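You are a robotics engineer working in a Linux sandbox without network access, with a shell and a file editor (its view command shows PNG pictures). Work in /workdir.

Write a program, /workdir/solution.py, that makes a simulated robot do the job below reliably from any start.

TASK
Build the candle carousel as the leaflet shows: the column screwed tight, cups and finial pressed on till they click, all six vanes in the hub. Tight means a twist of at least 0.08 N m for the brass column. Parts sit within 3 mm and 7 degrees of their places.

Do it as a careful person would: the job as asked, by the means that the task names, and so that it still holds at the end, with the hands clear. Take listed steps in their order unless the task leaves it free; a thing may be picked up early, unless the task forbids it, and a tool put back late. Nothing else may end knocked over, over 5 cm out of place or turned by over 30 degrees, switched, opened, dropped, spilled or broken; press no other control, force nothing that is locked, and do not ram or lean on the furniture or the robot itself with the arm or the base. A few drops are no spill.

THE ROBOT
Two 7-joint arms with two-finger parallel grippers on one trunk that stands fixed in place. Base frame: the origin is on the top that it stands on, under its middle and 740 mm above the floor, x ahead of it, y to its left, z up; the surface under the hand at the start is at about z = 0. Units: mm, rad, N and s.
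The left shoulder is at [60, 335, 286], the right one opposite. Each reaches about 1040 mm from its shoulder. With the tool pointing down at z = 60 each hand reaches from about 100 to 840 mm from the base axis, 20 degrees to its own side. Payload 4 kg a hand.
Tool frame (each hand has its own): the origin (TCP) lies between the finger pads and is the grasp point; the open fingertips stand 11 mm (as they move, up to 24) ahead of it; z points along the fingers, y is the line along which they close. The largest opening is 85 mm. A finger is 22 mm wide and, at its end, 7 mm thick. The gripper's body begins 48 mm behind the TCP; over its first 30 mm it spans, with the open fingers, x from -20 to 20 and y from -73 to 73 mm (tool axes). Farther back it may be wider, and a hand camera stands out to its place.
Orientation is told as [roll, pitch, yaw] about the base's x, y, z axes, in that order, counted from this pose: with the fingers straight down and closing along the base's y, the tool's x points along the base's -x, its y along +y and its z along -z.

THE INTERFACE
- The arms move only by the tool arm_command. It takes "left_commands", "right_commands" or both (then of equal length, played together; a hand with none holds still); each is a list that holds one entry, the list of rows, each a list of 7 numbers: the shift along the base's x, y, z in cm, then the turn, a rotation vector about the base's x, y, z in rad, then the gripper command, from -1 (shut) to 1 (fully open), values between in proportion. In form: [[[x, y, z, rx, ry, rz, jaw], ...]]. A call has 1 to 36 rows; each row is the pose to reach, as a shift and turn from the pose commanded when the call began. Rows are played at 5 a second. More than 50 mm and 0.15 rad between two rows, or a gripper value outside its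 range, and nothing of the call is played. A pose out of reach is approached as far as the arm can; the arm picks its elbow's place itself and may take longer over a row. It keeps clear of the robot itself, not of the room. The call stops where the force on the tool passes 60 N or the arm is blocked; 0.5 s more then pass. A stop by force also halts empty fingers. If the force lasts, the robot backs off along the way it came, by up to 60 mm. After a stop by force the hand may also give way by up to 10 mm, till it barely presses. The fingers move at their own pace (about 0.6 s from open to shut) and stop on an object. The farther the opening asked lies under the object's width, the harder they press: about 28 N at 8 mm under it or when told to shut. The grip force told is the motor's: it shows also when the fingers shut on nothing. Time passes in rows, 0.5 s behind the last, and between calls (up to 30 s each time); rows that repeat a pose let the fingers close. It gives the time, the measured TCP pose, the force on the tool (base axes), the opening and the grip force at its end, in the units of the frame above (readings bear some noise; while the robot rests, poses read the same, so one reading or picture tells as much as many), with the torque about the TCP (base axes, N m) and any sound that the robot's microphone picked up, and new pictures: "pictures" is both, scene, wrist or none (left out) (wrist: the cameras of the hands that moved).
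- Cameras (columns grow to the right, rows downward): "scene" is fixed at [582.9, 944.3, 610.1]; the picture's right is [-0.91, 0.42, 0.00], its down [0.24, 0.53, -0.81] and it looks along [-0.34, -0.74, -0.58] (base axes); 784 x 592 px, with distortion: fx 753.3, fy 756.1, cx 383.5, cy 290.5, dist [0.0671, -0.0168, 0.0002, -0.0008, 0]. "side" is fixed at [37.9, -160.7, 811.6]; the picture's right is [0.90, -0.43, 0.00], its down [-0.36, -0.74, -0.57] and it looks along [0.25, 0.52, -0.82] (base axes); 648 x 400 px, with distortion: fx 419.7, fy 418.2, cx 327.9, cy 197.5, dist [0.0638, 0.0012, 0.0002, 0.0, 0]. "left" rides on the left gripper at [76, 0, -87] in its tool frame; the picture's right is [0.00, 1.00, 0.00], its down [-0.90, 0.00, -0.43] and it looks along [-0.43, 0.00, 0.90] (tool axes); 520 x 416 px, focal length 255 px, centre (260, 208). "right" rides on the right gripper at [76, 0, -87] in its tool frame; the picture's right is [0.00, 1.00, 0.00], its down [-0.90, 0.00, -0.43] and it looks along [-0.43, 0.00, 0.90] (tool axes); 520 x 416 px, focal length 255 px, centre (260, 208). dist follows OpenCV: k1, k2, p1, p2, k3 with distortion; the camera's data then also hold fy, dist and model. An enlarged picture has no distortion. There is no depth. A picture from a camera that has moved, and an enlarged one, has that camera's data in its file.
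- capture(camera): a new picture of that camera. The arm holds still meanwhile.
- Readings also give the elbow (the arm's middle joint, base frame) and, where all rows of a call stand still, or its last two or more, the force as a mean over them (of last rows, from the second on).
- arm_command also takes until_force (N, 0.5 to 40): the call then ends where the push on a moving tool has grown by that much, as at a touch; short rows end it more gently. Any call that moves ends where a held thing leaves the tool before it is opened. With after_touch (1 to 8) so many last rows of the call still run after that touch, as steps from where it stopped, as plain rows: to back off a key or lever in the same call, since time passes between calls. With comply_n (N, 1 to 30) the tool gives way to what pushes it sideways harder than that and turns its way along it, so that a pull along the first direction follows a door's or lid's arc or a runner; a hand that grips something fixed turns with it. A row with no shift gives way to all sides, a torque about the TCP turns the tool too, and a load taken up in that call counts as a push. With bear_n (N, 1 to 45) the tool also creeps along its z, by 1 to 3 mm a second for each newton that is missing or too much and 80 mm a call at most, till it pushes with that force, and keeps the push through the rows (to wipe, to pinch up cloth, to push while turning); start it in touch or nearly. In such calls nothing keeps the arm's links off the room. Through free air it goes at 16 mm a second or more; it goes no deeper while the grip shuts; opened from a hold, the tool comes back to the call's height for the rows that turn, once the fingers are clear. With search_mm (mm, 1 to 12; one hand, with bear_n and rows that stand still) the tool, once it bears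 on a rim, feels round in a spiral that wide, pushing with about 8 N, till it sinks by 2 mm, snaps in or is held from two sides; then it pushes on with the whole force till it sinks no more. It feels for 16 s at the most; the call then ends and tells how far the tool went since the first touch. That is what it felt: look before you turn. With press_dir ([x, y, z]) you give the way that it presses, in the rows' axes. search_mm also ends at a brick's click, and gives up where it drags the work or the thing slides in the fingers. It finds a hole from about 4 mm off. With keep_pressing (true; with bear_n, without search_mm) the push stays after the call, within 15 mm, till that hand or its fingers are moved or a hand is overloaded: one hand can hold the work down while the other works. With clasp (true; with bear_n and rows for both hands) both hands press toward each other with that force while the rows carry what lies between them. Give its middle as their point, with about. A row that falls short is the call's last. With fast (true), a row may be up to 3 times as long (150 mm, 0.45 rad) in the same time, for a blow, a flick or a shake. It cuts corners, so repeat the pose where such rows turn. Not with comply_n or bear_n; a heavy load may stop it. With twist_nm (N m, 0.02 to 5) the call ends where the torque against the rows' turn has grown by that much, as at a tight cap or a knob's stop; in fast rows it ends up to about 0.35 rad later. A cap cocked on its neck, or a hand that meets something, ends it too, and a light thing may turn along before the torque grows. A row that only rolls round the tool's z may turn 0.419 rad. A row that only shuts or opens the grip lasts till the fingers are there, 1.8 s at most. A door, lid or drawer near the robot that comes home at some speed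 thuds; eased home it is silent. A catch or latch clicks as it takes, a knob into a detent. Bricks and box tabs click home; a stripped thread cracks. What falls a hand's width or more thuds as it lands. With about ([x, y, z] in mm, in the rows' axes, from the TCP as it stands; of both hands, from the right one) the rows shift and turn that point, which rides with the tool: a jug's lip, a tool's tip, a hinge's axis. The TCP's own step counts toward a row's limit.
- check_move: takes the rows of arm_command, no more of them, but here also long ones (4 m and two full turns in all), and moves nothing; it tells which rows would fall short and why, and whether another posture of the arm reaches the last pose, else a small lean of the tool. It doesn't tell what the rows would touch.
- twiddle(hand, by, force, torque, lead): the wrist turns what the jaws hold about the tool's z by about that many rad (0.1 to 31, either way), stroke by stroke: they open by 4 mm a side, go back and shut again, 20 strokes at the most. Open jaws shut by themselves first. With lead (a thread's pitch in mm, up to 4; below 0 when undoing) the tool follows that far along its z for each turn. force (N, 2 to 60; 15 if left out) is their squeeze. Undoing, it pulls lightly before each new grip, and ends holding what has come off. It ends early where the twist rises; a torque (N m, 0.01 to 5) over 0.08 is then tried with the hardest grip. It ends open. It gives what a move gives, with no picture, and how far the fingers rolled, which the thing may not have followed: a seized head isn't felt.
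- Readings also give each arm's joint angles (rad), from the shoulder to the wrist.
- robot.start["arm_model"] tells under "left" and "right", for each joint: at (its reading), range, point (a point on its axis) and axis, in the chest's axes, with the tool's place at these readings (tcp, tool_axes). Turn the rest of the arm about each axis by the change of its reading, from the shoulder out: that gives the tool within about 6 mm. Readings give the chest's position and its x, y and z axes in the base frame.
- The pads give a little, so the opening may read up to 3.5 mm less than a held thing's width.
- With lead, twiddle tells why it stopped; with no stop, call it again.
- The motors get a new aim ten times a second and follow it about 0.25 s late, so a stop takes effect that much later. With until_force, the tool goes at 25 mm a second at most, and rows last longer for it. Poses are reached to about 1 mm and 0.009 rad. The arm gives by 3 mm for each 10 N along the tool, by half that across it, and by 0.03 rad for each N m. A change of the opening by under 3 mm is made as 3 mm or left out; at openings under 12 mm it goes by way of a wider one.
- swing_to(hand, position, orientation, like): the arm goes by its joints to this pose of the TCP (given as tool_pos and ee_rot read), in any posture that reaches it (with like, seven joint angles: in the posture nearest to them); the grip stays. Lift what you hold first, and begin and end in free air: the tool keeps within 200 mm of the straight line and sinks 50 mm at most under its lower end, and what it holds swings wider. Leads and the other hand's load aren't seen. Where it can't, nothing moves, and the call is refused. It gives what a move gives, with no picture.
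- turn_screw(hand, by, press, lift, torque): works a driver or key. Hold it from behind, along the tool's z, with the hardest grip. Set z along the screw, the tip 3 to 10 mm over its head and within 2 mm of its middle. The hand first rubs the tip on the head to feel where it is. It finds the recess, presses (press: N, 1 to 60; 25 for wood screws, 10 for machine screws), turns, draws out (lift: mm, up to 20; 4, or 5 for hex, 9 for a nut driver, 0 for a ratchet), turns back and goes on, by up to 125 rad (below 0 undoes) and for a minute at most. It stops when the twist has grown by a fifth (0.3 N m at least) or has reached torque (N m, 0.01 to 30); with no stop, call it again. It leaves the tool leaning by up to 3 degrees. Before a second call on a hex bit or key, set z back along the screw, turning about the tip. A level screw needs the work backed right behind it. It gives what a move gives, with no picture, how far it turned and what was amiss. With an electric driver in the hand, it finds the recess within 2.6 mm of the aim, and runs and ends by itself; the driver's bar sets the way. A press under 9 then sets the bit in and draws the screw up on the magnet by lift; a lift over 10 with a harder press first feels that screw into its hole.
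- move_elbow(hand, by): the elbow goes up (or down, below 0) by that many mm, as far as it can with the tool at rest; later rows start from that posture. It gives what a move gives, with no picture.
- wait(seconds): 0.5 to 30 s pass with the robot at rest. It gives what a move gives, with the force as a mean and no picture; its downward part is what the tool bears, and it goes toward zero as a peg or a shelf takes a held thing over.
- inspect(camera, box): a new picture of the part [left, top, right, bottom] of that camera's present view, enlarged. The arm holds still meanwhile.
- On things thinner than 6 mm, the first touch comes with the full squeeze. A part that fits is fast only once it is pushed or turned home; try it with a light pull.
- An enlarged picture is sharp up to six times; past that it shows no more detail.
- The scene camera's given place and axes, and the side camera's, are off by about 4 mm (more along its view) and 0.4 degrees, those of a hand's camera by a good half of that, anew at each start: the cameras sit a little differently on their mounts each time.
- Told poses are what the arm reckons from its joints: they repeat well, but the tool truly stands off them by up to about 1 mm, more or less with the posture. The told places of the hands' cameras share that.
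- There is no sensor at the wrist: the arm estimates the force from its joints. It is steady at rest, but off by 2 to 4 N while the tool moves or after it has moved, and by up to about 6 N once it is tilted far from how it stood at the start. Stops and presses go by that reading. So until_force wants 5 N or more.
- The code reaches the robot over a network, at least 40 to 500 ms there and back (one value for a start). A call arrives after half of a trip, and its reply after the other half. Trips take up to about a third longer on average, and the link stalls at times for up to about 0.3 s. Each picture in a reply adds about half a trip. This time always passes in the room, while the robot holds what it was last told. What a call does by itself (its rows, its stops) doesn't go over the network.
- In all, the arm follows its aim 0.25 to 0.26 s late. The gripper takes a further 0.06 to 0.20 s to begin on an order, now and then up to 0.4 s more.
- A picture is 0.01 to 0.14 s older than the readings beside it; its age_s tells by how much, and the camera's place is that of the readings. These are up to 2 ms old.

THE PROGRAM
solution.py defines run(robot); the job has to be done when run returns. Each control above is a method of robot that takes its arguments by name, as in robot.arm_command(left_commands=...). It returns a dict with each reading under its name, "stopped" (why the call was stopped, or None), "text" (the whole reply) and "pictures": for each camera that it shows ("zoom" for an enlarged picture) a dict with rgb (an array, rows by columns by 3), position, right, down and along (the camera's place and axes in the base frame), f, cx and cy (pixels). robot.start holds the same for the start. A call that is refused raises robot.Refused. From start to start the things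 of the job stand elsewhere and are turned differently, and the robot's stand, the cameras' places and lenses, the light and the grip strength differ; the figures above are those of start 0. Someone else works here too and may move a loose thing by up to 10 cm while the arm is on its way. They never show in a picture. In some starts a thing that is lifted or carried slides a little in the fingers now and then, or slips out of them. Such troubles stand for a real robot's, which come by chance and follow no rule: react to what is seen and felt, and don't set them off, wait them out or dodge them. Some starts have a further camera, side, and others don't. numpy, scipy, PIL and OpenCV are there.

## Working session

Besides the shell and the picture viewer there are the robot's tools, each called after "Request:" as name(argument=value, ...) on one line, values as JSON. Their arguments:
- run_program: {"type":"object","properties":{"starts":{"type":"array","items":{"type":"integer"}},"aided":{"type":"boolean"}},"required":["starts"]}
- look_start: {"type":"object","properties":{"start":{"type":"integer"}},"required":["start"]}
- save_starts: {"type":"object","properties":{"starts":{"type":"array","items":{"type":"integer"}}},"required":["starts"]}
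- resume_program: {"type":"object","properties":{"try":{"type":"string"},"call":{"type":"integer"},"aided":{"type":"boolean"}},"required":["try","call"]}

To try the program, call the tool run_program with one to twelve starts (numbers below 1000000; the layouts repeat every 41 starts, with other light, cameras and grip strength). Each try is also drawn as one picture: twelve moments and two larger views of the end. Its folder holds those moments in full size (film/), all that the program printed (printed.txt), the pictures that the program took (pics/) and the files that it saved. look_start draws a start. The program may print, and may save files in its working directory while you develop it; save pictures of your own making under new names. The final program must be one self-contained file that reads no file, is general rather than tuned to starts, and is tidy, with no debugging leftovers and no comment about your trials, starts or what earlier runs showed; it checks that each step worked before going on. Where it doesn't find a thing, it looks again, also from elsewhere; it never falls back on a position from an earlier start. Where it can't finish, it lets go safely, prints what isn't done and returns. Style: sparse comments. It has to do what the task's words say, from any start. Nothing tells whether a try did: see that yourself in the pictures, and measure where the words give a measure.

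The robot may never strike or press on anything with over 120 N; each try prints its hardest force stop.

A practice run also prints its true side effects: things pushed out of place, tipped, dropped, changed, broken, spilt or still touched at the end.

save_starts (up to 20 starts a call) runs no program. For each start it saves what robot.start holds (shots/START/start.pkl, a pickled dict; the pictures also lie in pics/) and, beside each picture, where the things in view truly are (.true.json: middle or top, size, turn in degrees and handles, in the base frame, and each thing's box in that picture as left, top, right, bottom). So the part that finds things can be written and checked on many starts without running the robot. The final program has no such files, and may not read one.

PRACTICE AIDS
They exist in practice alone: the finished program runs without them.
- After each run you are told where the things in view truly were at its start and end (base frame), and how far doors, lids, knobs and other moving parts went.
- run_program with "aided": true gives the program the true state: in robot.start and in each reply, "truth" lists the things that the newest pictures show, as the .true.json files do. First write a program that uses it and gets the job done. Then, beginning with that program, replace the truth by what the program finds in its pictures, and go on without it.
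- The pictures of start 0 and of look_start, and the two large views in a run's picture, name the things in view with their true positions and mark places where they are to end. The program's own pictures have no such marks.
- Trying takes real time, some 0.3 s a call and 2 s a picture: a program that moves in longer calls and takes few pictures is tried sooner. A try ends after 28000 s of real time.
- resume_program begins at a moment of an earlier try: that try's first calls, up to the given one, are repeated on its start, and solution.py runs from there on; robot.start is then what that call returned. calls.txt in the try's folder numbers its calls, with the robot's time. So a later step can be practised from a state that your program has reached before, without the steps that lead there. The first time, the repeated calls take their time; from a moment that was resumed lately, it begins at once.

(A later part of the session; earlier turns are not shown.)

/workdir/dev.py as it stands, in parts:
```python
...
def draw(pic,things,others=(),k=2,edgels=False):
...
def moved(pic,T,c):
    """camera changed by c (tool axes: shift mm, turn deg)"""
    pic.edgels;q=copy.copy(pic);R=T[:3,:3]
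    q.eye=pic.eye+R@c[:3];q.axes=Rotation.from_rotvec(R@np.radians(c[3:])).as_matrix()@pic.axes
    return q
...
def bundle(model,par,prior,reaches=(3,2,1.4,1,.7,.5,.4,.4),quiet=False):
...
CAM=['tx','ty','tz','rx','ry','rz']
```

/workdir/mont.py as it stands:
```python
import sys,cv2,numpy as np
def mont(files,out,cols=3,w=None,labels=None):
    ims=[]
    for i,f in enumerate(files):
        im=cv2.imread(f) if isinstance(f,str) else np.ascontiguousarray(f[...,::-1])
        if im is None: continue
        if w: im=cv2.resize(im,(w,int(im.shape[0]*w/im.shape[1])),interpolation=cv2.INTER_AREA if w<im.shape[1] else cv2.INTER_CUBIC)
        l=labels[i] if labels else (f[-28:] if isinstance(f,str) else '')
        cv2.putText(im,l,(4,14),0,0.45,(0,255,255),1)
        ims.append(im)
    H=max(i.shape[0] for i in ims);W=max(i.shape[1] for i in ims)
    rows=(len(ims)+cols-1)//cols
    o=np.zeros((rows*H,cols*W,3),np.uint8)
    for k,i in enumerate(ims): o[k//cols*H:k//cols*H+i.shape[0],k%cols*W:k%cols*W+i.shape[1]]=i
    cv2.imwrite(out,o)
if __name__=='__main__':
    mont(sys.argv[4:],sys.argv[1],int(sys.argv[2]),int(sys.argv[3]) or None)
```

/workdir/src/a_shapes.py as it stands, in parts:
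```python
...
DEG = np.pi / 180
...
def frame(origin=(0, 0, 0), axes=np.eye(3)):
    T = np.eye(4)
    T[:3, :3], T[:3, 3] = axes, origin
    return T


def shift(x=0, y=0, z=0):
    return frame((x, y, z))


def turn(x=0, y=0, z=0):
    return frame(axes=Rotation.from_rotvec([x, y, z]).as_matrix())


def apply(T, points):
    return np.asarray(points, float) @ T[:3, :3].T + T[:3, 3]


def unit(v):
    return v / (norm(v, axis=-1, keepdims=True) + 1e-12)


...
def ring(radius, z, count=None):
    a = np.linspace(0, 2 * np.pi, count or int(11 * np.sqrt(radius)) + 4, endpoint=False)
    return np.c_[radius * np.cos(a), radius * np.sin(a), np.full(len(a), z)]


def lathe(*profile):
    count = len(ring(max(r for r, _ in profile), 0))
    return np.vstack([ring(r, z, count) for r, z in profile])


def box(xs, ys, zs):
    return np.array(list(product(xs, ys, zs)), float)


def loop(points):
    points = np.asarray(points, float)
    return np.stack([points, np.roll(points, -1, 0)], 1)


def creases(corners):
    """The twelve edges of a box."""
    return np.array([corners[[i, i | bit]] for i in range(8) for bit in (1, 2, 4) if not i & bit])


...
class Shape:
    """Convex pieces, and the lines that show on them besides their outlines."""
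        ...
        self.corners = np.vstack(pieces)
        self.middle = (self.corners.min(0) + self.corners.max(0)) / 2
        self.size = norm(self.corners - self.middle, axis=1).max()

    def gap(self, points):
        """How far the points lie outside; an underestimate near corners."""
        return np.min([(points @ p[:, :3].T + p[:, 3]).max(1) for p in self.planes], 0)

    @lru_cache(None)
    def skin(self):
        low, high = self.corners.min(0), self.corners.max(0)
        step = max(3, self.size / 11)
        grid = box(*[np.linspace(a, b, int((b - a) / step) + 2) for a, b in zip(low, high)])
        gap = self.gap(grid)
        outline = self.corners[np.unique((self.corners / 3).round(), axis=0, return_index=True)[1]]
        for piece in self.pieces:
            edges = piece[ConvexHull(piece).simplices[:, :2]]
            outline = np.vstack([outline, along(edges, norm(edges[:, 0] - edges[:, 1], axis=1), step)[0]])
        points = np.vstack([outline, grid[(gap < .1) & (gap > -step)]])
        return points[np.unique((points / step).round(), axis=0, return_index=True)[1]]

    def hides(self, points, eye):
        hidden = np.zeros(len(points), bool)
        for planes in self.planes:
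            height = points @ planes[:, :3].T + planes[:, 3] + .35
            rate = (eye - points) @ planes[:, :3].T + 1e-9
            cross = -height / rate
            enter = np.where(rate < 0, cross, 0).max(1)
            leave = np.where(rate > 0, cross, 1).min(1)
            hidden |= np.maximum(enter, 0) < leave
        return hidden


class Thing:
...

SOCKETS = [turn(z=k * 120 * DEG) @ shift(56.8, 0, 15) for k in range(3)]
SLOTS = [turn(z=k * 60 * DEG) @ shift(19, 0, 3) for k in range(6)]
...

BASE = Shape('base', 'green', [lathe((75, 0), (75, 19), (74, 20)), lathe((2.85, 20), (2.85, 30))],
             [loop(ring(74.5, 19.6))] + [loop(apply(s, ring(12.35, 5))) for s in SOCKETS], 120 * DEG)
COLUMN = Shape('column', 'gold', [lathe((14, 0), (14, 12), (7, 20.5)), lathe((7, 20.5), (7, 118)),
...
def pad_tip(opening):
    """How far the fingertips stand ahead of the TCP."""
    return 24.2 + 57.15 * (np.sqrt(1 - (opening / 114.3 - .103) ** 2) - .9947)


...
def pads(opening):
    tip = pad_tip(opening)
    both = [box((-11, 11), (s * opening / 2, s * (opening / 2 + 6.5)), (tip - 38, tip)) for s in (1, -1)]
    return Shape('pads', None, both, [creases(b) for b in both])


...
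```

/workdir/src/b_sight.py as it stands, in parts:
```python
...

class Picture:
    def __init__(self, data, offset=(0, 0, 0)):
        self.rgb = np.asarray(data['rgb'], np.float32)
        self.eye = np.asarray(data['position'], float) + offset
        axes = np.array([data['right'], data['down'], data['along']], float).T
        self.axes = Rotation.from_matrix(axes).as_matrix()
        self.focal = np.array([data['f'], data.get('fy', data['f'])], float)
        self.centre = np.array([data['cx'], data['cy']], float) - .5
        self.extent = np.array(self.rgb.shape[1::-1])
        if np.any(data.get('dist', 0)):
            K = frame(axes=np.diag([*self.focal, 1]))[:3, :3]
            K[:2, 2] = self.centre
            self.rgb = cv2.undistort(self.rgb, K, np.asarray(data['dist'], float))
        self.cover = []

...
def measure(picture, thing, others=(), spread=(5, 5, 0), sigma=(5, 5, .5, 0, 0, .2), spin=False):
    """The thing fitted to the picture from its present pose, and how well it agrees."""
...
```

View /workdir/tmp/m1.png

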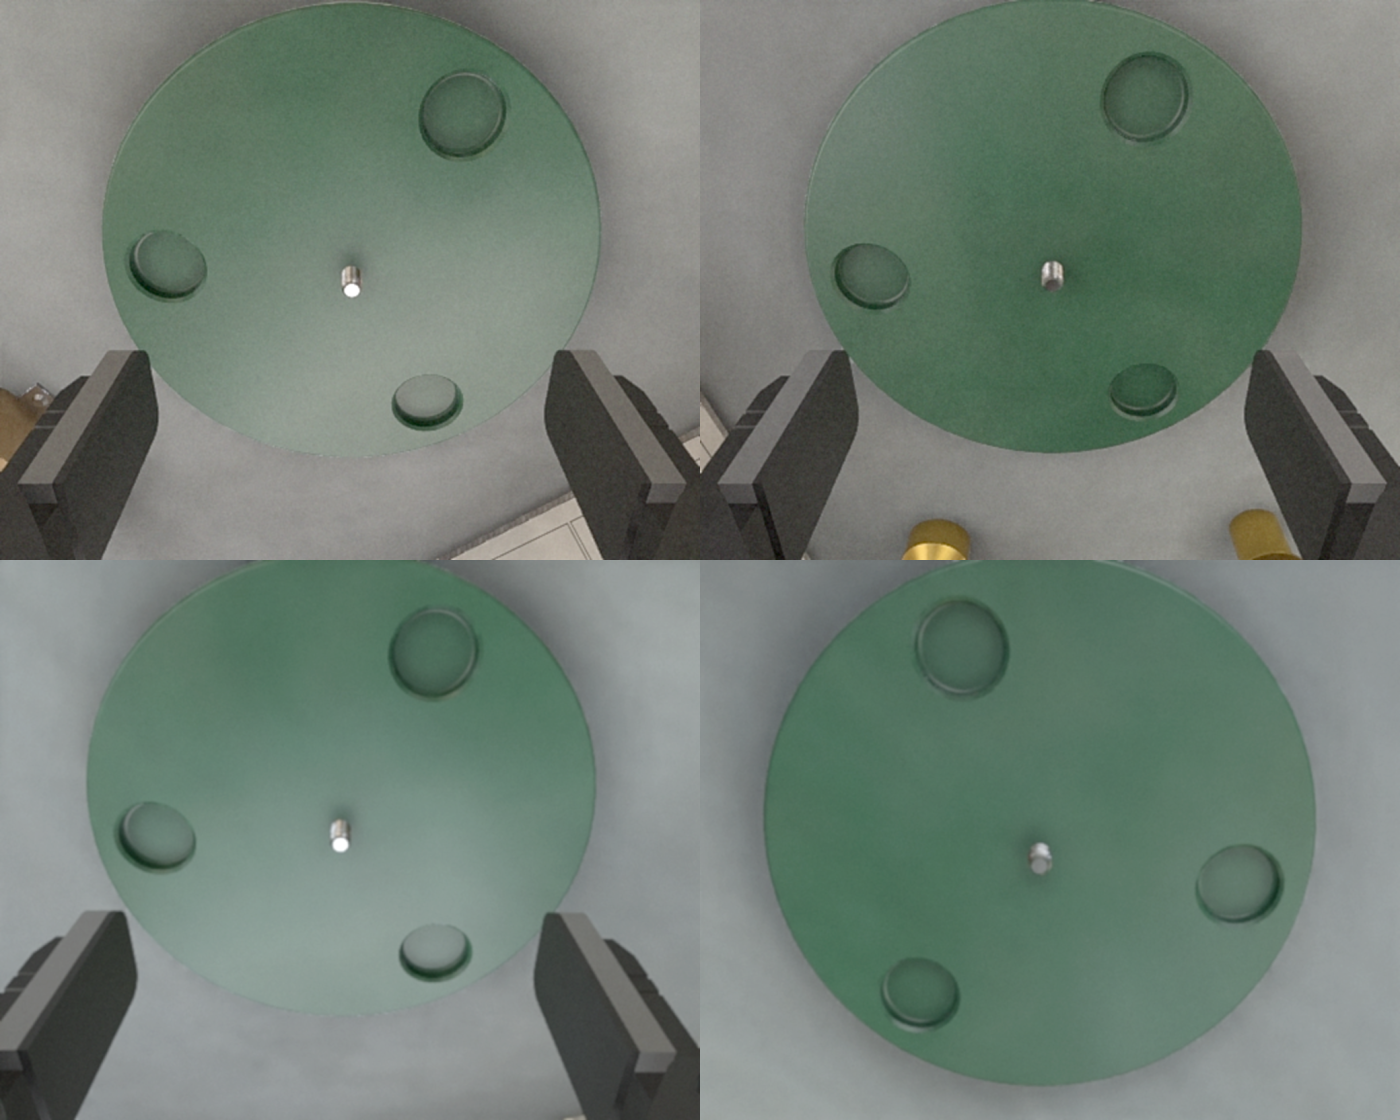

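```bash
cd /workdir; python3 - <<'E'
s=open('src/a_shapes.py').read()
i=s.index('@lru_cache(None)\ndef hand')
s=s[:i]+'''@lru_cache(None)
def fingers(opening):
    tip, half = pad_tip(opening), opening / 2
    pieces = [*pads(opening).pieces, box((-20, 20), (-20, 20), (-75, -48))]
    for s in (1, -1):
        back = [box((-8, 8), (s * (half + 6), s * (half + 13)), (tip - 6.5,)),
                box((-14, 14), (s * (half + 6), s * (half + 21)), (tip - 42,))]
        links = [box((-20, 20), (s * (half + 3), s * (half + 30)), (tip - 47, tip - 42)),
                 box((-20, 20), (s * 5, s * (65 + half / 5)), (-75, -60))]
        pieces += [np.vstack(back), np.vstack(links)]
    return Shape('fingers', None, pieces)


@lru_cache(None)
def hand(opening):
    body = [box((-32, 32), (-50, 50), (-100, -72)), box((-56, 42), (-42, 42), (-150, -85)),
            box((40, 98), (-16, 16), (-120, -83)), box((-50, 80), (-50, 50), (-175, -145)),
            box((-55, 55), (-55, 55), (-330, -175))]
    return Shape('hand', None, fingers(opening).pieces + body)
'''
s=s.replace('''        hidden = np.zeros(len(points), bool)
''','''        hidden = np.zeros(len(points), bool)
        points = points + 1.8 * unit(eye - points)
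''').replace("planes[:, 3] + .35","planes[:, 3] + .3")
open('src/a_shapes.py','w').write(s)
E
cat > t2.py <<'E'
from dev import *
ims=[];cams={}
def base(p):
    S=[turn(z=k*120*DEG)@shift(p['sr'],0,0) for k in range(3)]
    return Shape('base','green',[lathe((75,0),(75,20-p['ch']),(75-p['ch'],20)),lathe((2.85,20),(2.85,p['st']))],
       [loop(apply(s,ring(p['m'],20,40))) for s in S]+[loop(apply(s,ring(p['m2'],p['z2'],40))) for s in S],120*DEG)
for s in(1,5,6,22):
    v,truth=pickle.load(open(f'runs/014_start{s}/views.pkl','rb'))
    b=[t for t in truth if 'base' in t['name']][0]
    for h in('left','right'):
        V=[]
        for i in range(6):
            d,p,R,op=v[f'{h}_b{i}'];pic=Picture(d);T=frame(p,R);pic.cover=[Thing(fingers(85),T)];V.append((pic,T))
        B=shift(*b['centre'][:2],0)@turn(z=(b['yaw']-29.5)*DEG)
        D=[]
        for pic,T in V:
            P,q=measure(pic,Thing(BASE,B),spread=(8,8,0),spin=True);D.append(T[:3,:3].T@(B[:3,3]-P[:3,3]))
        D=np.median(D,0)
        par=dict(zip(CAM,[D[0],D[1],0,0,0,0]),bx=0,by=0,bz=0,ba=0,dx=0,dy=0,dz=0,sr=56.9,ch=.8,st=30,m=12.35,m2=11.3,z2=18.9)
        cache={}
        def model(p):
            c=np.array([p[k] for k in CAM]);o=[];key=tuple(p[k] for k in'sr ch st m m2 z2'.split())
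            if key not in cache: cache[key]=base(p)
            for i,(pic,T) in enumerate(V):
                o.append((moved(pic,T,c),Thing(cache[key],shift(p['bx'],p['by'],p['bz'])@(shift(p['dx'],p['dy'],p['dz']) if i>3 else np.eye(4))@B@turn(z=p['ba']*DEG)),[]))
            return o
        print(s,h,end=' ')
        p=bundle(model,par,dict(tx=3,ty=3,tz=3,rx=.25,ry=.25,rz=.25,bx=2,by=2,bz=.4,ba=2,sr=.3,ch=.3,m=.3,m2=.3,z2=.3),(2.5,1.5,1,.7,.5,.4))
        cams[s,h]=np.array([p[k] for k in CAM])
        if s==1 and h=='left': ims+=[draw(a,[t],edgels=True) for a,t,_ in model(p)][:1]
        if s==6 and h=='right': ims+=[draw(a,[t],edgels=True) for a,t,_ in model(p)][4:5]
pickle.dump(cams,open('tmp/cams.pkl','wb'))
mont(ims,'tmp/m1.png',2,780)
E
time python3 t2.py
```

```text
1 left rms 0.097 tx=1.15 ty=-0.36 tz=0.61 rx=-0.01 ry=-0.06 rz=-0.05 bx=-0.49 by=-0.24 bz=0.08 ba=-0.42 sr=56.18 ch=0.44 m=12.33 m2=11.71 z2=18.67
1 right rms 0.128 tx=1.08 ty=1.16 tz=-1.85 rx=0.27 ry=-0.11 rz=0.06 bx=0.59 by=-0.69 bz=0.02 ba=-0.72 sr=56.51 ch=0.18 m=12.06 m2=11.78 z2=19.38
5 left rms 0.123 tx=0.37 ty=1.91 tz=0.04 rx=-0.05 ry=-0.09 rz=0.04 bx=0.19 by=-0.76 bz=-0.00 ba=-0.36 sr=56.51 ch=0.13 m=12.13 m2=11.77 z2=19.03
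5 right rms 0.111 tx=-2.80 ty=-1.43 tz=-1.98 rx=0.32 ry=-0.01 rz=-0.02 bx=0.50 by=-0.74 bz=-0.01 ba=0.02 sr=56.35 ch=0.44 m=12.24 m2=11.97 z2=19.26
6 left rms 0.123 tx=0.20 ty=-1.30 tz=2.64 rx=-0.12 ry=-0.08 rz=-0.09 bx=0.12 by=0.32 bz=0.29 ba=0.15 sr=56.18 ch=0.09 m=11.96 m2=11.71 z2=19.05
6 right rms 0.117 tx=-0.77 ty=3.84 tz=2.47 rx=0.17 ry=0.02 rz=0.10 bx=-0.45 by=0.61 bz=0.03 ba=-0.35 sr=56.18 ch=0.30 m=12.13 m2=11.73 z2=18.96
22 left rms 0.114 tx=-0.45 ty=1.23 tz=1.08 rx=-0.04 ry=-0.00 rz=-0.08 bx=1.27 by=-0.59 bz=0.02 ba=0.28 sr=56.26 ch=0.15 m=11.85 m2=11.65 z2=19.27
22 right rms 0.104 tx=-0.57 ty=0.26 tz=2.11 rx=0.20 ry=-0.07 rz=0.02 bx=0.50 by=-0.42 bz=0.12 ba=-0.18 sr=56.23 ch=0.48 m=12.26 m2=11.76 z2=18.73
real	0m59.032s
user	1m3.003s
sys	0m1.144s
```

View /workdir/tmp/m1.png

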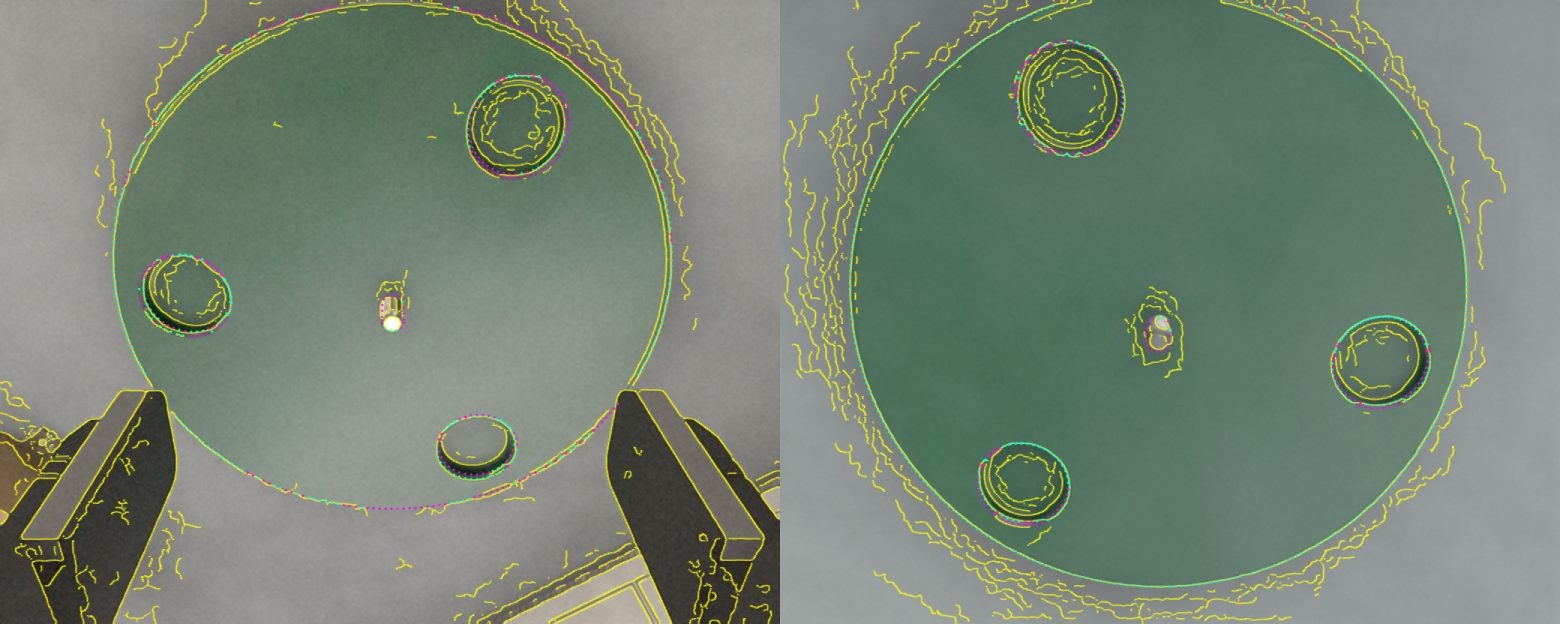

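```bash
cd /workdir; cat > t3.py <<'E'
from dev import *
cams=pickle.load(open('tmp/cams.pkl','rb'));ims=[]
class Flat:
    def __init__(s,lines): s.lines=np.concatenate(lines);s.pieces=[];s.middle=s.lines.mean((0,1));s.planes=[]
    def hides(s,P,e): return np.zeros(len(P),bool)
def face(op,p,k):
    t=pad_tip(op);h=op/2+p[k+'dy'];t+=p[k+'dz']
    return Flat([loop([(p['x'],s*(h+p['y0']),t+p['z0']),(p['x'],s*(h+p['y1']),t+p['z0']),(p['x'],s*(h+p['y1']),t+p['z1']),(p['x'],s*(h+p['y0']),t+p['z1'])]) for s in(1,-1)])
for s in(1,5,6,22):
    v,truth=pickle.load(open(f'runs/014_start{s}/views.pkl','rb'))
    for h in('left','right'):
        V=[]
        for k in('shut','mid','open'):
            d,p,R,op=v[f'{h}_{k}'];T=frame(p,R);V.append((moved(Picture(d),T,cams[s,h]),T,{'shut':0,'mid':op,'open':85.2}[k],k[0]))
        par=dict(x=11,y0=1,y1=6.5,z0=-35,z1=-1,cy=0,sdy=0,sdz=0,mdy=0,mdz=0,ody=0,odz=0)
        def model(p): return [(pic,Thing(face(op,p,k),T@shift(0,p['cy'],0)),[]) for pic,T,op,k in V]
        print(s,h,[round(x[2],1) for x in V],end=' ')
        p=bundle(model,par,dict(y0=.5,y1=.5,z0=3,z1=2,cy=1,mdy=1,mdz=1,ody=1,odz=1),(3,2,1.5,1,.7,.5,.4))
        if s==1 and h=='left': ims+=[draw(a,[t]) for a,t,_ in model(p)]
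mont(ims,'tmp/m1.png',3,520)
E
time python3 t3.py
```

```text
1 left [0, 40.2, 85.2] rms 0.023 y0=0.68 y1=5.75 z0=-37.80 z1=-3.78 cy=-0.86 mdy=1.13 mdz=-0.04 ody=1.02 odz=0.02
1 right [0, 39.9, 85.2] rms 0.054 y0=0.75 y1=5.79 z0=-38.13 z1=-4.10 cy=-0.22 mdy=1.02 mdz=-0.16 ody=1.02 odz=0.19
5 left [0, 40.4, 85.2] rms 0.078 y0=0.74 y1=5.66 z0=-35.00 z1=-3.16 cy=-0.22 mdy=0.71 mdz=-0.15 ody=0.37 odz=0.00
5 right [0, 40.4, 85.2] rms 0.048 y0=0.72 y1=5.74 z0=-35.00 z1=-5.53 cy=-0.69 mdy=0.81 mdz=-0.09 ody=0.62 odz=0.39
6 left [0, 39.6, 85.2] rms 0.058 y0=0.75 y1=5.79 z0=-38.29 z1=-3.86 cy=0.79 mdy=1.19 mdz=-0.18 ody=1.51 odz=-0.09
6 right [0, 40.3, 85.2] rms 0.047 y0=0.72 y1=5.81 z0=-35.00 z1=-4.41 cy=0.73 mdy=0.98 mdz=-0.14 ody=0.93 odz=-0.02
22 left [0, 39.8, 85.2] rms 0.082 y0=-0.67 y1=5.67 z0=-38.93 z1=-5.00 cy=1.12 mdy=0.84 mdz=-0.10 ody=1.14 odz=0.31
22 right [0, 40.2, 85.2] rms 0.029 y0=0.62 y1=5.64 z0=-35.00 z1=-5.70 cy=0.13 mdy=0.69 mdz=0.08 ody=0.58 odz=0.31
real	0m1.536s
user	0m1.649s
sys	0m0.093s
```

View /workdir/tmp/m1.png

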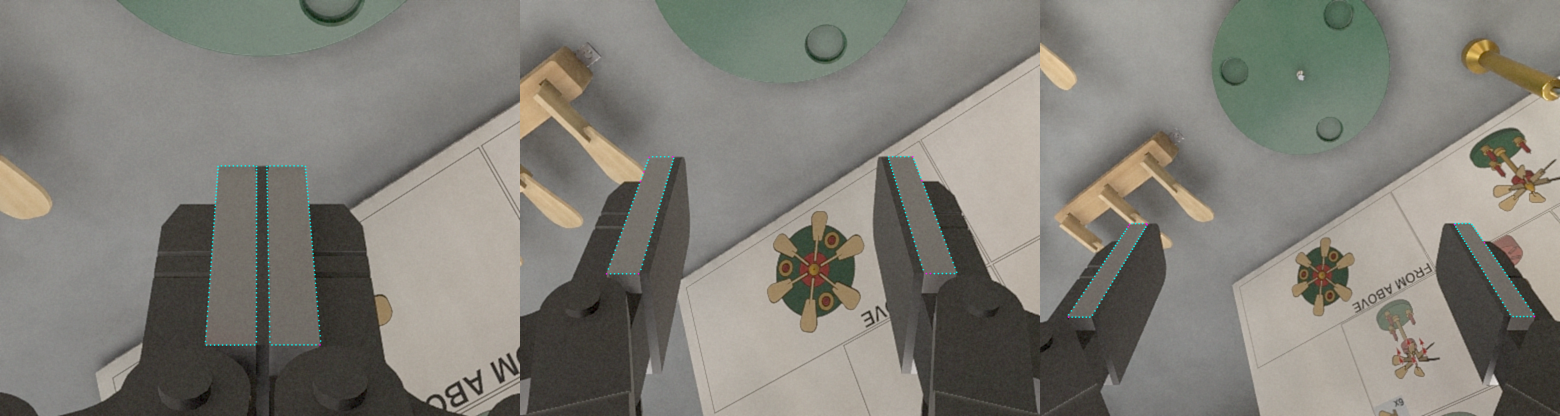

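```bash
cd /workdir; python3 - <<'E'
s=open('src/a_shapes.py').read()
i=s.index('@lru_cache(None)\ndef pads');j=s.index('@lru_cache(None)\ndef fingers')
s=s[:i]+'''def pad_sides(opening):
    """The light sides of the pads, which face the hand's camera."""
    tip, half = pad_tip(opening), opening / 2
    return Shape('pads', None, [box((10.99, 11), (s * (half + 1.62), s * (half + 6.65)), (tip - 38.2, tip - 4.1))
                                for s in (1, -1)])


'''+s[j:]
s=s.replace("pieces = [*pads(opening).pieces, box((-20, 20), (-20, 20), (-75, -48))]","pieces = [box((-20, 20), (-20, 20), (-75, -48))]")
s=s.replace('''        back = [box((-8''','''        pad = [box((-w, w), (s * half, s * (half + 6.7)), (z,)) for w, z in ((11, tip - 38), (11, tip - 4), (7, tip))]
        back = [box((-8''').replace("pieces += [np.vstack(back), np.vstack(links)]","pieces += [np.vstack(part) for part in (pad, back, links)]")
s=s.replace("shift(56.8, 0, 15)","shift(56.1, 0, 15)")
s=s.replace("""[lathe((75, 0), (75, 19), (74, 20)), lathe((2.85, 20), (2.85, 30))],
             [loop(ring(74.5, 19.6))] + [loop(apply(s, ring(12.35, 5))) for s in SOCKETS]""","""[lathe((75, 0), (75, 19.8)), lathe((2.85, 20), (2.85, 30))],
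             [loop(apply(s, ring(12.2, 4.9))) for s in SOCKETS]""")
open('src/a_shapes.py','w').write(s)
E
cat >> dev.py <<'E'
def calib(d,p,R,op=85.2):
    pic=Picture(d);T=frame(p,R);th=Thing(pad_sides(op),T)
    P,q=measure(pic,th,spread=(7,6,7),sigma=(3,3,3,0,0,0));return -(inv(T)@P)[:3,3],q
E
cat > t3.py <<'E'
from dev import *
cams=pickle.load(open('tmp/cams.pkl','rb'))
for s in(1,5,6,22):
    v,truth=pickle.load(open(f'runs/014_start{s}/views.pkl','rb'))
    for h in('left','right'):
        t=time.time();a=calib(*v[h+'_open'][:3]);b=calib(*v[h+'_mid']);c=calib(*v[h+'_shut'][:3],-1.8)
        o=''
        if s<8: o=calib(*pickle.load(open(f'runs/010_start{s}/views.pkl','rb'))[h+'_open'][:3])
        print(s,h,cams[s,h][:3],'|',*[f'{x[0]} {x[1]:.2f}' for x in(a,b,c,o) if x],round(time.time()-t,1))
for s in(0,2,3,4,7):
    v=pickle.load(open(f'runs/010_start{s}/views.pkl','rb'))
    for h in('left','right'): print(s,h,*[f'{x[0]} {x[1]:.2f}' for x in(calib(*v[h+'_open'][:3]),calib(*v[h+'_shut'][:3],-1.8))])
E
time python3 t3.py
```

```text
1 left [ 1.15 -0.36  0.61] | [0.92 0.59 0.27] 0.83 [0.54 0.57 0.81] 0.85 [ 1.25  0.58 -0.18] 0.92 [0.61 0.24 0.73] 0.82 0.6
1 right [ 1.08  1.16 -1.85] | [ 0.67  1.06 -1.66] 0.80 [ 0.47  0.84 -1.3 ] 0.83 [ 0.85  0.84 -2.05] 0.88 [ 0.95 -0.04 -1.73] 0.80 0.6
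5 left [0.37 1.91 0.04] | [1.03 2.26 0.73] 0.79 [0.84 2.07 0.99] 0.87 [1.4  2.22 0.19] 0.90 [0.34 2.41 0.78] 0.83 0.6
5 right [-2.8  -1.43 -1.98] | [-2.45 -1.18 -1.28] 0.79 [-2.59 -1.16 -1.07] 0.87 [-2.19 -1.21 -1.69] 0.87 [-2.31 -1.79 -0.95] 0.83 0.6
6 left [ 0.2  -1.3   2.64] | [-0.8  -1.9   3.61] 0.81 [-0.78 -1.79  3.72] 0.84 [-0.39 -1.71  3.04] 0.92 [-0.78 -1.94  3.26] 0.80 0.6
6 right [-0.77  3.84  2.47] | [-0.85  2.77  2.97] 0.83 [-1.02  2.66  3.36] 0.86 [-0.81  2.7   2.98] 0.90 [-1.25  2.93  2.99] 0.83 0.6
22 left [-0.45  1.23  1.08] | [-0.36  0.11  1.69] 0.77 [-0.11  0.23  1.48] 0.86 [0.24 0.22 0.9 ] 0.90 0.5
22 right [-0.57  0.26  2.11] | [-0.09 -0.12  2.55] 0.84 [ 0.14 -0.2   2.35] 0.85 [ 0.52 -0.21  1.85] 0.91 0.4
0 left [-0.84 -0.26 -4.29] 0.80 [-0.63  0.83 -5.09] 0.89
0 right [ 3.77 -1.54 -6.87] 0.84 [ 3.69 -1.03 -7.45] 0.90
2 left [-1.16 -2.77  3.09] 0.86 [ 0.47 -1.56  1.66] 0.90
2 right [ 1.23 -2.89 -4.12] 0.85 [ 1.19 -3.02 -4.38] 0.89
3 left [-0.96 -1.48  1.69] 0.78 [ 1.47 -1.52  1.11] 0.90
3 right [ 1.04  1.93 -2.01] 0.82 [ 1.33  2.16 -2.51] 0.89
4 left [ 0.46 -0.52 -0.46] 0.86 [ 1.29 -2.23 -1.62] 0.90
4 right [ 3.52 -0.72 -5.86] 0.83 [ 3.81 -0.84 -6.26] 0.89
7 left [-1.12  1.15 -1.03] 0.83 [ 1.11  1.98 -2.23] 0.89
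7 right [-2.07 -0.7   0.92] 0.84 [-1.29 -0.86 -0.55] 0.91
real	0m7.967s
user	0m7.920s
sys	0m0.255s
```

```bash
cd /workdir; cat >> dev.py <<'E'
def campose(d): return frame(d['position'],Picture(d).axes)
def mount(s,h):
    st=pickle.load(open(f'/workdir/shots/{s}/start.pkl','rb'))
    T=frame(st[h+'_tool_pos'],Rotation.from_euler('xyz',st[h+'_ee_rot']).as_matrix())@FINGERS_DOWN
    return inv(T)@campose(st['pictures'][h])
def tool(d,s,h): return campose(d)@inv(mount(s,h))
def cal2(d,s,h,op=85.2):
    T=tool(d,s,h);return calib(d,T[:3,3],T[:3,:3],op)
E
cat > t3.py <<'E'
from dev import *
for s in(0,1,2,3,4,7):
    v=pickle.load(open(f'runs/010_start{s}/views.pkl','rb'))
    for h in('left','right'):
        M=mount(s,h);print(s,h,M[:3,3],Rotation.from_matrix(M[:3,:3]).as_euler('xyz',degrees=True),*[f'{x[0]} {x[1]:.2f}' for x in(cal2(v[h+'_open'][0],s,h),cal2(v[h+'_shut'][0],s,h,-1.8))])
print({k:(x if k!='rgb' else 0) for k,x in v['left_open'][0].items()})
E
time python3 t3.py
```

```text
0 left [ 75.7   0.8 -87.2] [-25.49  -0.01  90.12] [-0.43 -0.14 -4.39] 0.82 [ 0.26  0.03 -5.37] 0.89
0 right [ 76.    0.3 -87.1] [-25.48   0.02  90.13] [ 3.46 -1.18 -6.73] 0.83 [ 3.85 -1.22 -7.38] 0.90
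1 left [ 76.4  -0.6 -87.2] [-25.52   0.11  90.04] [-0.03  0.23  0.26] 0.82 [ 0.63  0.21 -0.54] 0.91
1 right [ 75.8  -0.4 -87. ] [-25.52   0.12  90.07] [ 0.6   0.94 -1.23] 0.79 [ 0.95  0.68 -2.22] 0.90
2 left [ 76.1   0.7 -87.6] [-25.47   0.05  89.96] [-0.79 -2.79  3.24] 0.86 [ 0.11 -2.96  2.19] 0.89
2 right [ 76.    0.2 -86.9] [-25.47   0.13  89.92] [ 1.26 -3.37 -3.92] 0.83 [ 1.85 -3.46 -4.76] 0.89
3 left [ 76.8   -0.05 -87.9 ] [-25.46   0.02  90.11] [-1.33 -1.93  1.98] 0.79 [-0.6  -2.07  1.01] 0.90
3 right [ 76.23  -0.5  -87.05] [-25.44   0.06  90.04] [ 0.2   1.74 -1.87] 0.82 [ 0.74  1.7  -2.68] 0.89
4 left [ 75.7  -0.9 -87.5] [-25.5   -0.05  90.02] [ 0.09  0.18 -0.75] 0.86 [ 0.65  0.03 -1.52] 0.90
4 right [ 75.43  -0.63 -87.05] [-25.47  -0.06  90.  ] [ 2.97 -0.09 -5.75] 0.83 [ 3.6  -0.06 -6.6 ] 0.90
7 left [ 76.7   0.8 -87.7] [-25.45  -0.06  90.  ] [-1.09  0.23 -1.22] 0.83 [-0.41  0.32 -2.19] 0.89
7 right [ 76.3   -0.05 -87.3 ] [-25.47  -0.07  90.  ] [-2.45 -1.27  1.06] 0.85 [-1.59 -1.25 -0.08] 0.91
{'position': array([375.6, 474.6, 388.1]), 'right': array([ 0.71,  0.71, -0.  ]), 'down': array([ 0.64, -0.64,  0.43]), 'along': array([ 0.3 , -0.31, -0.9 ]), 'f': 390.3, 'cx': 260.0, 'cy': 97.9, 'age_s': 0.091, 'rgb': 0}
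real	0m4.247s
user	0m4.255s
sys	0m0.191s
```

```bash
cd /workdir; cat > t3.py <<'E'
from dev import *
for s in(1,6):
    v,_=pickle.load(open(f'runs/014_start{s}/views.pkl','rb'))
    for h in('left','right'):
        print(s,h,'start',mount(s,h)[:3,3])
        for k in v:
            if k.startswith(h):
                d,p,R,op=v[k];M=inv(frame(p,R))@campose(d);print('   ',k,M[:3,3],Rotation.from_matrix(M[:3,:3]).as_euler('xyz',degrees=True),end='')
        print()
print(d['down'].tolist())
E
time python3 t3.py
```

```text
1 left start [ 76.4  -0.6 -87.2]
    left_open [ 75.15  -1.06 -87.35] [-25.3    0.13  90.  ]    left_mid [ 75.15  -1.07 -87.45] [-25.31   0.13  89.99]    left_shut [ 75.15  -1.07 -87.45] [-25.31   0.13  89.99]    left_b0 [ 74.91  -0.82 -87.55] [-25.33   0.05  90.06]    left_b1 [ 74.86   0.36 -87.5 ] [-25.36  -0.12  90.05]    left_b2 [ 75.88   0.5  -87.55] [-25.57  -0.07  90.01]    left_b3 [ 76.54  -0.16 -87.4 ] [-25.64   0.05  90.03]    left_b4 [ 76.45  -0.27 -87.49] [-25.6    0.13  90.06]    left_b5 [ 74.95   0.48 -87.63] [-25.32  -0.1   90.13]
1 right start [ 75.8  -0.4 -87. ]
    right_open [ 75.83  -0.57 -86.95] [-25.58   0.14  90.05]    right_mid [ 75.83  -0.57 -87.05] [-25.58   0.14  90.05]    right_shut [ 75.83  -0.57 -86.95] [-25.58   0.14  90.05]    right_b0 [ 75.91  -0.26 -87.2 ] [-25.56   0.14  90.04]    right_b1 [ 75.11  -0.54 -87.1 ] [-25.33   0.14  89.98]    right_b2 [ 75.34   0.28 -87.05] [-25.42  -0.1   90.05]    right_b3 [ 75.98   0.41 -87.05] [-25.58  -0.17  90.1 ]    right_b4 [ 76.13   0.59 -87.1 ] [-25.55  -0.11  90.02]    right_b5 [ 75.36  -0.53 -87.3 ] [-25.37   0.07  90.  ]
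6 left start [ 75.4   0.8 -87.5]
    left_open [ 76.25   0.82 -87.48] [-25.49  -0.05  90.06]    left_mid [ 76.25   0.66 -87.58] [-25.49  -0.05  89.94]    left_shut [ 76.25   0.82 -87.58] [-25.49  -0.05  90.06]    left_b0 [ 76.39   0.24 -87.45] [-25.53  -0.12  89.99]    left_b1 [ 76.51  -0.32 -87.3 ] [-25.6    0.03  89.97]    left_b2 [ 75.56  -0.59 -87.4 ] [-25.52   0.14  90.04]    left_b3 [ 74.58   0.06 -87.52] [-25.38   0.06  89.97]    left_b4 [ 74.85   0.23 -87.45] [-25.41   0.04  90.07]    left_b5 [ 76.43  -0.62 -87.6 ] [-25.59   0.04  89.91]
6 right start [ 75.8   0.4 -87.2]
    right_open [ 75.63   0.44 -87.3 ] [-25.45  -0.07  89.97]    right_mid [ 75.35   0.42 -87.45] [-25.34  -0.06  89.97]    right_shut [ 75.35   0.42 -87.45] [-25.34  -0.06  89.97]    right_b0 [ 75.7    0.26 -86.78] [-25.46  -0.06  89.98]    right_b1 [ 76.06   0.25 -86.9 ] [-25.48  -0.15  90.01]    right_b2 [ 75.9   -0.54 -87.  ] [-25.57   0.03  90.02]    right_b3 [ 74.98  -0.33 -87.05] [-25.44   0.07  89.99]    right_b4 [ 75.23  -0.19 -87.05] [-25.49   0.08  89.98]    right_b5 [ 76.34   0.2  -87.  ] [-25.57  -0.16  90.05]
[0.2866, -0.8553, 0.4316]
real	0m0.339s
user	0m0.501s
sys	0m0.036s
```

```bash
cd /workdir; python3 - <<'E'
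s=open('src/b_sight.py').read()
s=s.replace('''    def __init__(self, data, offset=(0, 0, 0)):
        self.rgb = np.asarray(data['rgb'], np.float32)
        self.eye = np.asarray(data['position'], float) + offset
        axes = np.array([data['right'], data['down'], data['along']], float).T
        self.axes = Rotation.from_matrix(axes).as_matrix()
''','''    def __init__(self, data, pose=None):
        self.rgb = np.asarray(data['rgb'], np.float32)
        pose = camera_pose(data) if pose is None else pose
        self.eye, self.axes = pose[:3, 3], pose[:3, :3]
''').replace('''class Picture:''','''def camera_pose(data):
    axes = np.array([data['right'], data['down'], data['along']], float).T
    return frame(data['position'], Rotation.from_matrix(axes).as_matrix())


class Picture:''')
open('src/b_sight.py','w').write(s)
E
cat >> dev.py <<'E'
def calmount(d,s,h,op=85.2):
    M=mount(s,h);pic=Picture(d,M);P,q=measure(pic,Thing(pad_sides(op),np.eye(4)),spread=(7,6,7),sigma=(3,3,3,0,0,0))
    return inv(P)@M
def handpic(v,M,op=None):
    T=frame(v[1],v[2]);pic=Picture(v[0],T@M);pic.tool=T;pic.cover=[Thing(fingers(round(v[3] if op is None else op)),T)];return pic
E
cat > t3.py <<'E'
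from dev import *
for s in(1,5,6,22):
    v,truth=pickle.load(open(f'runs/014_start{s}/views.pkl','rb'))
    b=[t for t in truth if 'base' in t['name']][0];B=shift(*b['centre'][:2],0)@turn(z=(b['yaw']-29.5)*DEG)
    for h in('left','right'):
        M=calmount(v[h+'_open'][0],s,h);o=[]
        for sz in(0,3):
            A=[];y=[];z=[]
            for i in range(4):
                pic=handpic(v[f'{h}_b{i}'],M)
                P,q=measure(pic,Thing(BASE,B),sigma=(5,5,sz,0,0,.2),spin=True)
                A.append(np.c_[np.eye(2),pic.tool[:2,:2]]);y.append(P[:2,3]-B[:2,3]);z.append(P[2,3])
            x,r=np.linalg.lstsq(np.vstack(A),np.concatenate(y))[:2]
            o.append(f'world {x[:2]} toolbias {x[2:]} res {np.sqrt(r[0]/4):.2f} z {np.mean(z):.2f}')
        print(s,h,*o,round(q,2),sep=' | ')
E
time python3 t3.py
```

```text
1 | left | world [-0.13 -0.24] toolbias [-0.31  0.29] res 0.20 z -0.00 | world [-0.13 -0.21] toolbias [-0.34  0.3 ] res 0.20 z -0.12 | 0.59
1 | right | world [ 0.69 -0.82] toolbias [-0.01  0.62] res 0.19 z -0.00 | world [ 0.65 -0.79] toolbias [-0.08  0.62] res 0.18 z -0.35 | 0.69
5 | left | world [ 0.28 -0.11] toolbias [0.02 0.01] res 0.14 z 0.00 | world [ 0.25 -0.1 ] toolbias [-0.02 -0.01] res 0.14 z -0.19 | 0.65
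5 | right | world [ 0.16 -0.51] toolbias [-0.05  0.32] res 0.28 z -0.00 | world [ 0.08 -0.46] toolbias [-0.28  0.36] res 0.13 z -0.99 | 0.69
6 | left | world [0.39 0.14] toolbias [ 0.09 -0.43] res 0.25 z -0.00 | world [0.31 0.17] toolbias [-0.01 -0.5 ] res 0.33 z -0.40 | 0.65
6 | right | world [-0.16  0.41] toolbias [0.04 0.01] res 0.11 z -0.00 | world [-0.18  0.44] toolbias [-0.02 -0.  ] res 0.13 z -0.23 | 0.68
22 | left | world [ 0.78 -0.47] toolbias [ 0.03 -0.57] res 0.25 z 0.00 | world [ 0.7  -0.46] toolbias [-0.02 -0.6 ] res 0.33 z -0.01 | 0.64
22 | right | world [ 0.3  -0.61] toolbias [0.18 0.11] res 0.20 z -0.00 | world [ 0.22 -0.59] toolbias [0.09 0.11] res 0.24 z -0.58 | 0.7
real	0m18.307s
user	0m18.393s
sys	0m0.142s
```

```bash
cd /workdir; cat > t4.py <<'E'
from dev import *
def vane(p):
    tab=box((-5.5,5.5),(-2,2),(0,p['zs']));stem=box((p['x0'],p['x1']),(-p['t'],p['t']),(p['zs'],p['zt']))
    xs=[p['b0'],p['b0']+2,p['b0']+15,p['b0']+30,p['b1']-13,p['b1']-7,p['b1']-2.5,p['b1']]
    ws=[p['w%d'%i] for i in range(8)]
    T=shift(0,0,p['zb'])@turn(x=p['roll']*DEG)
    blade=apply(T,[(x,s*w,z) for x,w in zip(xs,ws) for s in(1,-1) for z in(-p['bt'],p['bt'])])
    return Shape('vane','wood',[tab,stem,blade],[creases(stem)])
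ims=[]
for s in(1,5,6,22):
    v,truth=pickle.load(open(f'runs/014_start{s}/views.pkl','rb'));M=calmount(v['right_open'][0],s,'right')
    V=[handpic(v[f'v{i}'],M) for i in range(4)]
    par=dict(x0=-5.5,x1=30.5,t=2,zs=22,zt=37,b0=24,b1=78.5,w0=7,w1=9.5,w2=12.5,w3=16,w4=17.5,w5=15.5,w6=10,w7=3,zb=31,roll=30,bt=1.5,px=0,py=0,pz=0,sag=2,yaw=0,rx=0)
    par.update(pickle.load(open('tmp/vane.pkl','rb')) if glob.glob('tmp/vane.pkl') else {})
    def model(p):
        sh=vane(p);T=shift(206,98,0)@turn(z=-45*DEG)@shift(-37.3+p['px'],p['py'],6+p['pz'])@turn(z=p['yaw']*DEG)@turn(y=p['sag']*DEG)@turn(x=p['rx']*DEG)
        return [(pic,Thing(sh,T),[]) for pic in V]
    import sys
    if len(sys.argv)<2: ims+=[draw(a,[t]) for a,t,_ in model(par)];break
    p=bundle(model,par,dict(x1=2,t=.2,zs=2,zt=2,b0=2,b1=2,**{f'w{i}':2 for i in range(8)},zb=2,roll=4,bt=.4,px=1,py=1,sag=.2,yaw=1,rx=1),(3,2.5,2,1.5,1,.7,.5,.4))
    if s==1: ims+=[draw(a,[t]) for a,t,_ in model(p)]
mont(ims,'tmp/m1.png',2,700)
E
time python3 t4.py
```

```text
real	0m0.794s
user	0m0.890s
sys	0m0.084s
```

View /workdir/tmp/m1.png

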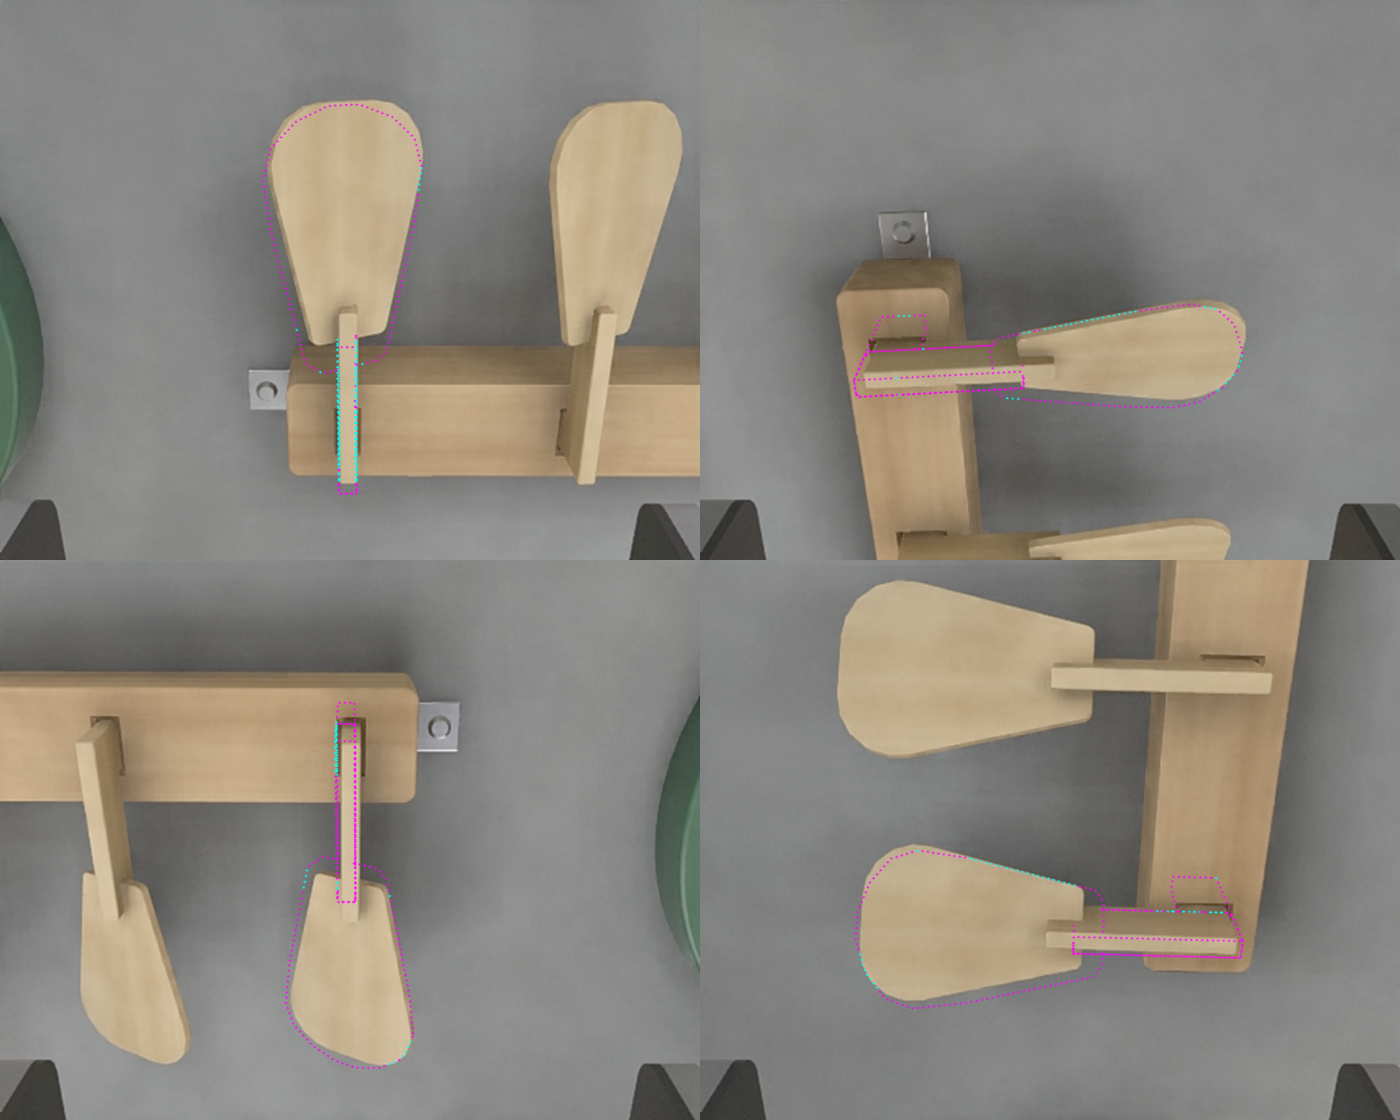

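```bash
cd /workdir; cat > t4.py <<'E'
from dev import *
def vane(p):
    stem=box((p['x0'],p['x1']),(-p['t'],p['t']),(p['zs'],p['zt']))
    T=shift(0,0,p['zb'])@turn(x=p['roll']*DEG)
    blade=apply(T,np.vstack([ring(r,z,n)+(x,s*w,0) for r,n,x,w in((p['r0'],8,p['b0']+p['r0'],p['w0']),(p['r1'],32,p['b1']-p['r1'],p['w1'])) for s in(1,-1) for z in(-p['bt'],p['bt'])]))
    return Shape('vane','wood',[stem,blade],[creases(stem)])
ims=[]
for s in(1,5,6,22):
    v,truth=pickle.load(open(f'runs/014_start{s}/views.pkl','rb'));M=calmount(v['right_open'][0],s,'right')
    V=[handpic(v[f'v{i}'],M) for i in range(4)]
    par=dict(x0=-5.5,x1=35.5,t=2,zs=19,zt=33,b0=28.5,b1=78.5,w0=6.5,w1=5.5,r0=2,r1=12,zb=28,roll=30,bt=1.25,px=0,py=0,pz=0,sag=2,yaw=0,rx=0)
    cache={}
    def model(p):
        key=tuple(p[k] for k in list(par)[:14])
        if key not in cache: cache[key]=vane(p)
        T=shift(206,98,0)@turn(z=-45*DEG)@shift(-37.3+p['px'],p['py'],6+p['pz'])@turn(z=p['yaw']*DEG)@turn(y=p['sag']*DEG)@turn(x=p['rx']*DEG)
        return [(pic,Thing(cache[key],T),[]) for pic in V]
    p=bundle(model,par,dict(x1=2,t=.2,zs=2,zt=2,b0=2,b1=2,w0=2,w1=2,r1=2,zb=2,roll=4,bt=.4,px=1,py=1,sag=.5,yaw=1,rx=1),(2.5,2,2,1.5,1.5,1,1,.7,.5,.4))
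    if s==1: ims+=[draw(a,[t]) for a,t,_ in model(p)]
mont([i[100:700,200:900] for i in ims],'tmp/m1.png',2,600)
E
time python3 t4.py
```

```text
rms 0.089 x1=35.43 t=2.00 zs=19.71 zt=34.43 b0=27.46 b1=77.65 w0=7.52 w1=5.12 r1=12.51 zb=27.70 roll=31.35 bt=0.80 px=1.07 py=-0.79 sag=2.23 yaw=-0.13 rx=-1.86
rms 0.079 x1=36.47 t=1.96 zs=18.68 zt=33.98 b0=28.15 b1=78.28 w0=7.60 w1=5.10 r1=12.53 zb=27.17 roll=29.71 bt=0.93 px=0.94 py=-0.42 sag=1.88 yaw=0.17 rx=-0.10
rms 0.076 x1=35.64 t=1.96 zs=19.86 zt=34.53 b0=27.66 b1=77.72 w0=7.56 w1=5.40 r1=12.35 zb=27.71 roll=30.38 bt=1.04 px=0.75 py=-0.38 sag=2.01 yaw=-0.01 rx=-0.45
rms 0.073 x1=35.72 t=1.97 zs=18.68 zt=33.96 b0=27.96 b1=78.30 w0=7.55 w1=5.01 r1=12.68 zb=27.12 roll=29.21 bt=0.90 px=0.61 py=-0.08 sag=2.02 yaw=-0.11 rx=0.17
real	0m4.869s
user	0m8.247s
sys	0m0.147s
```

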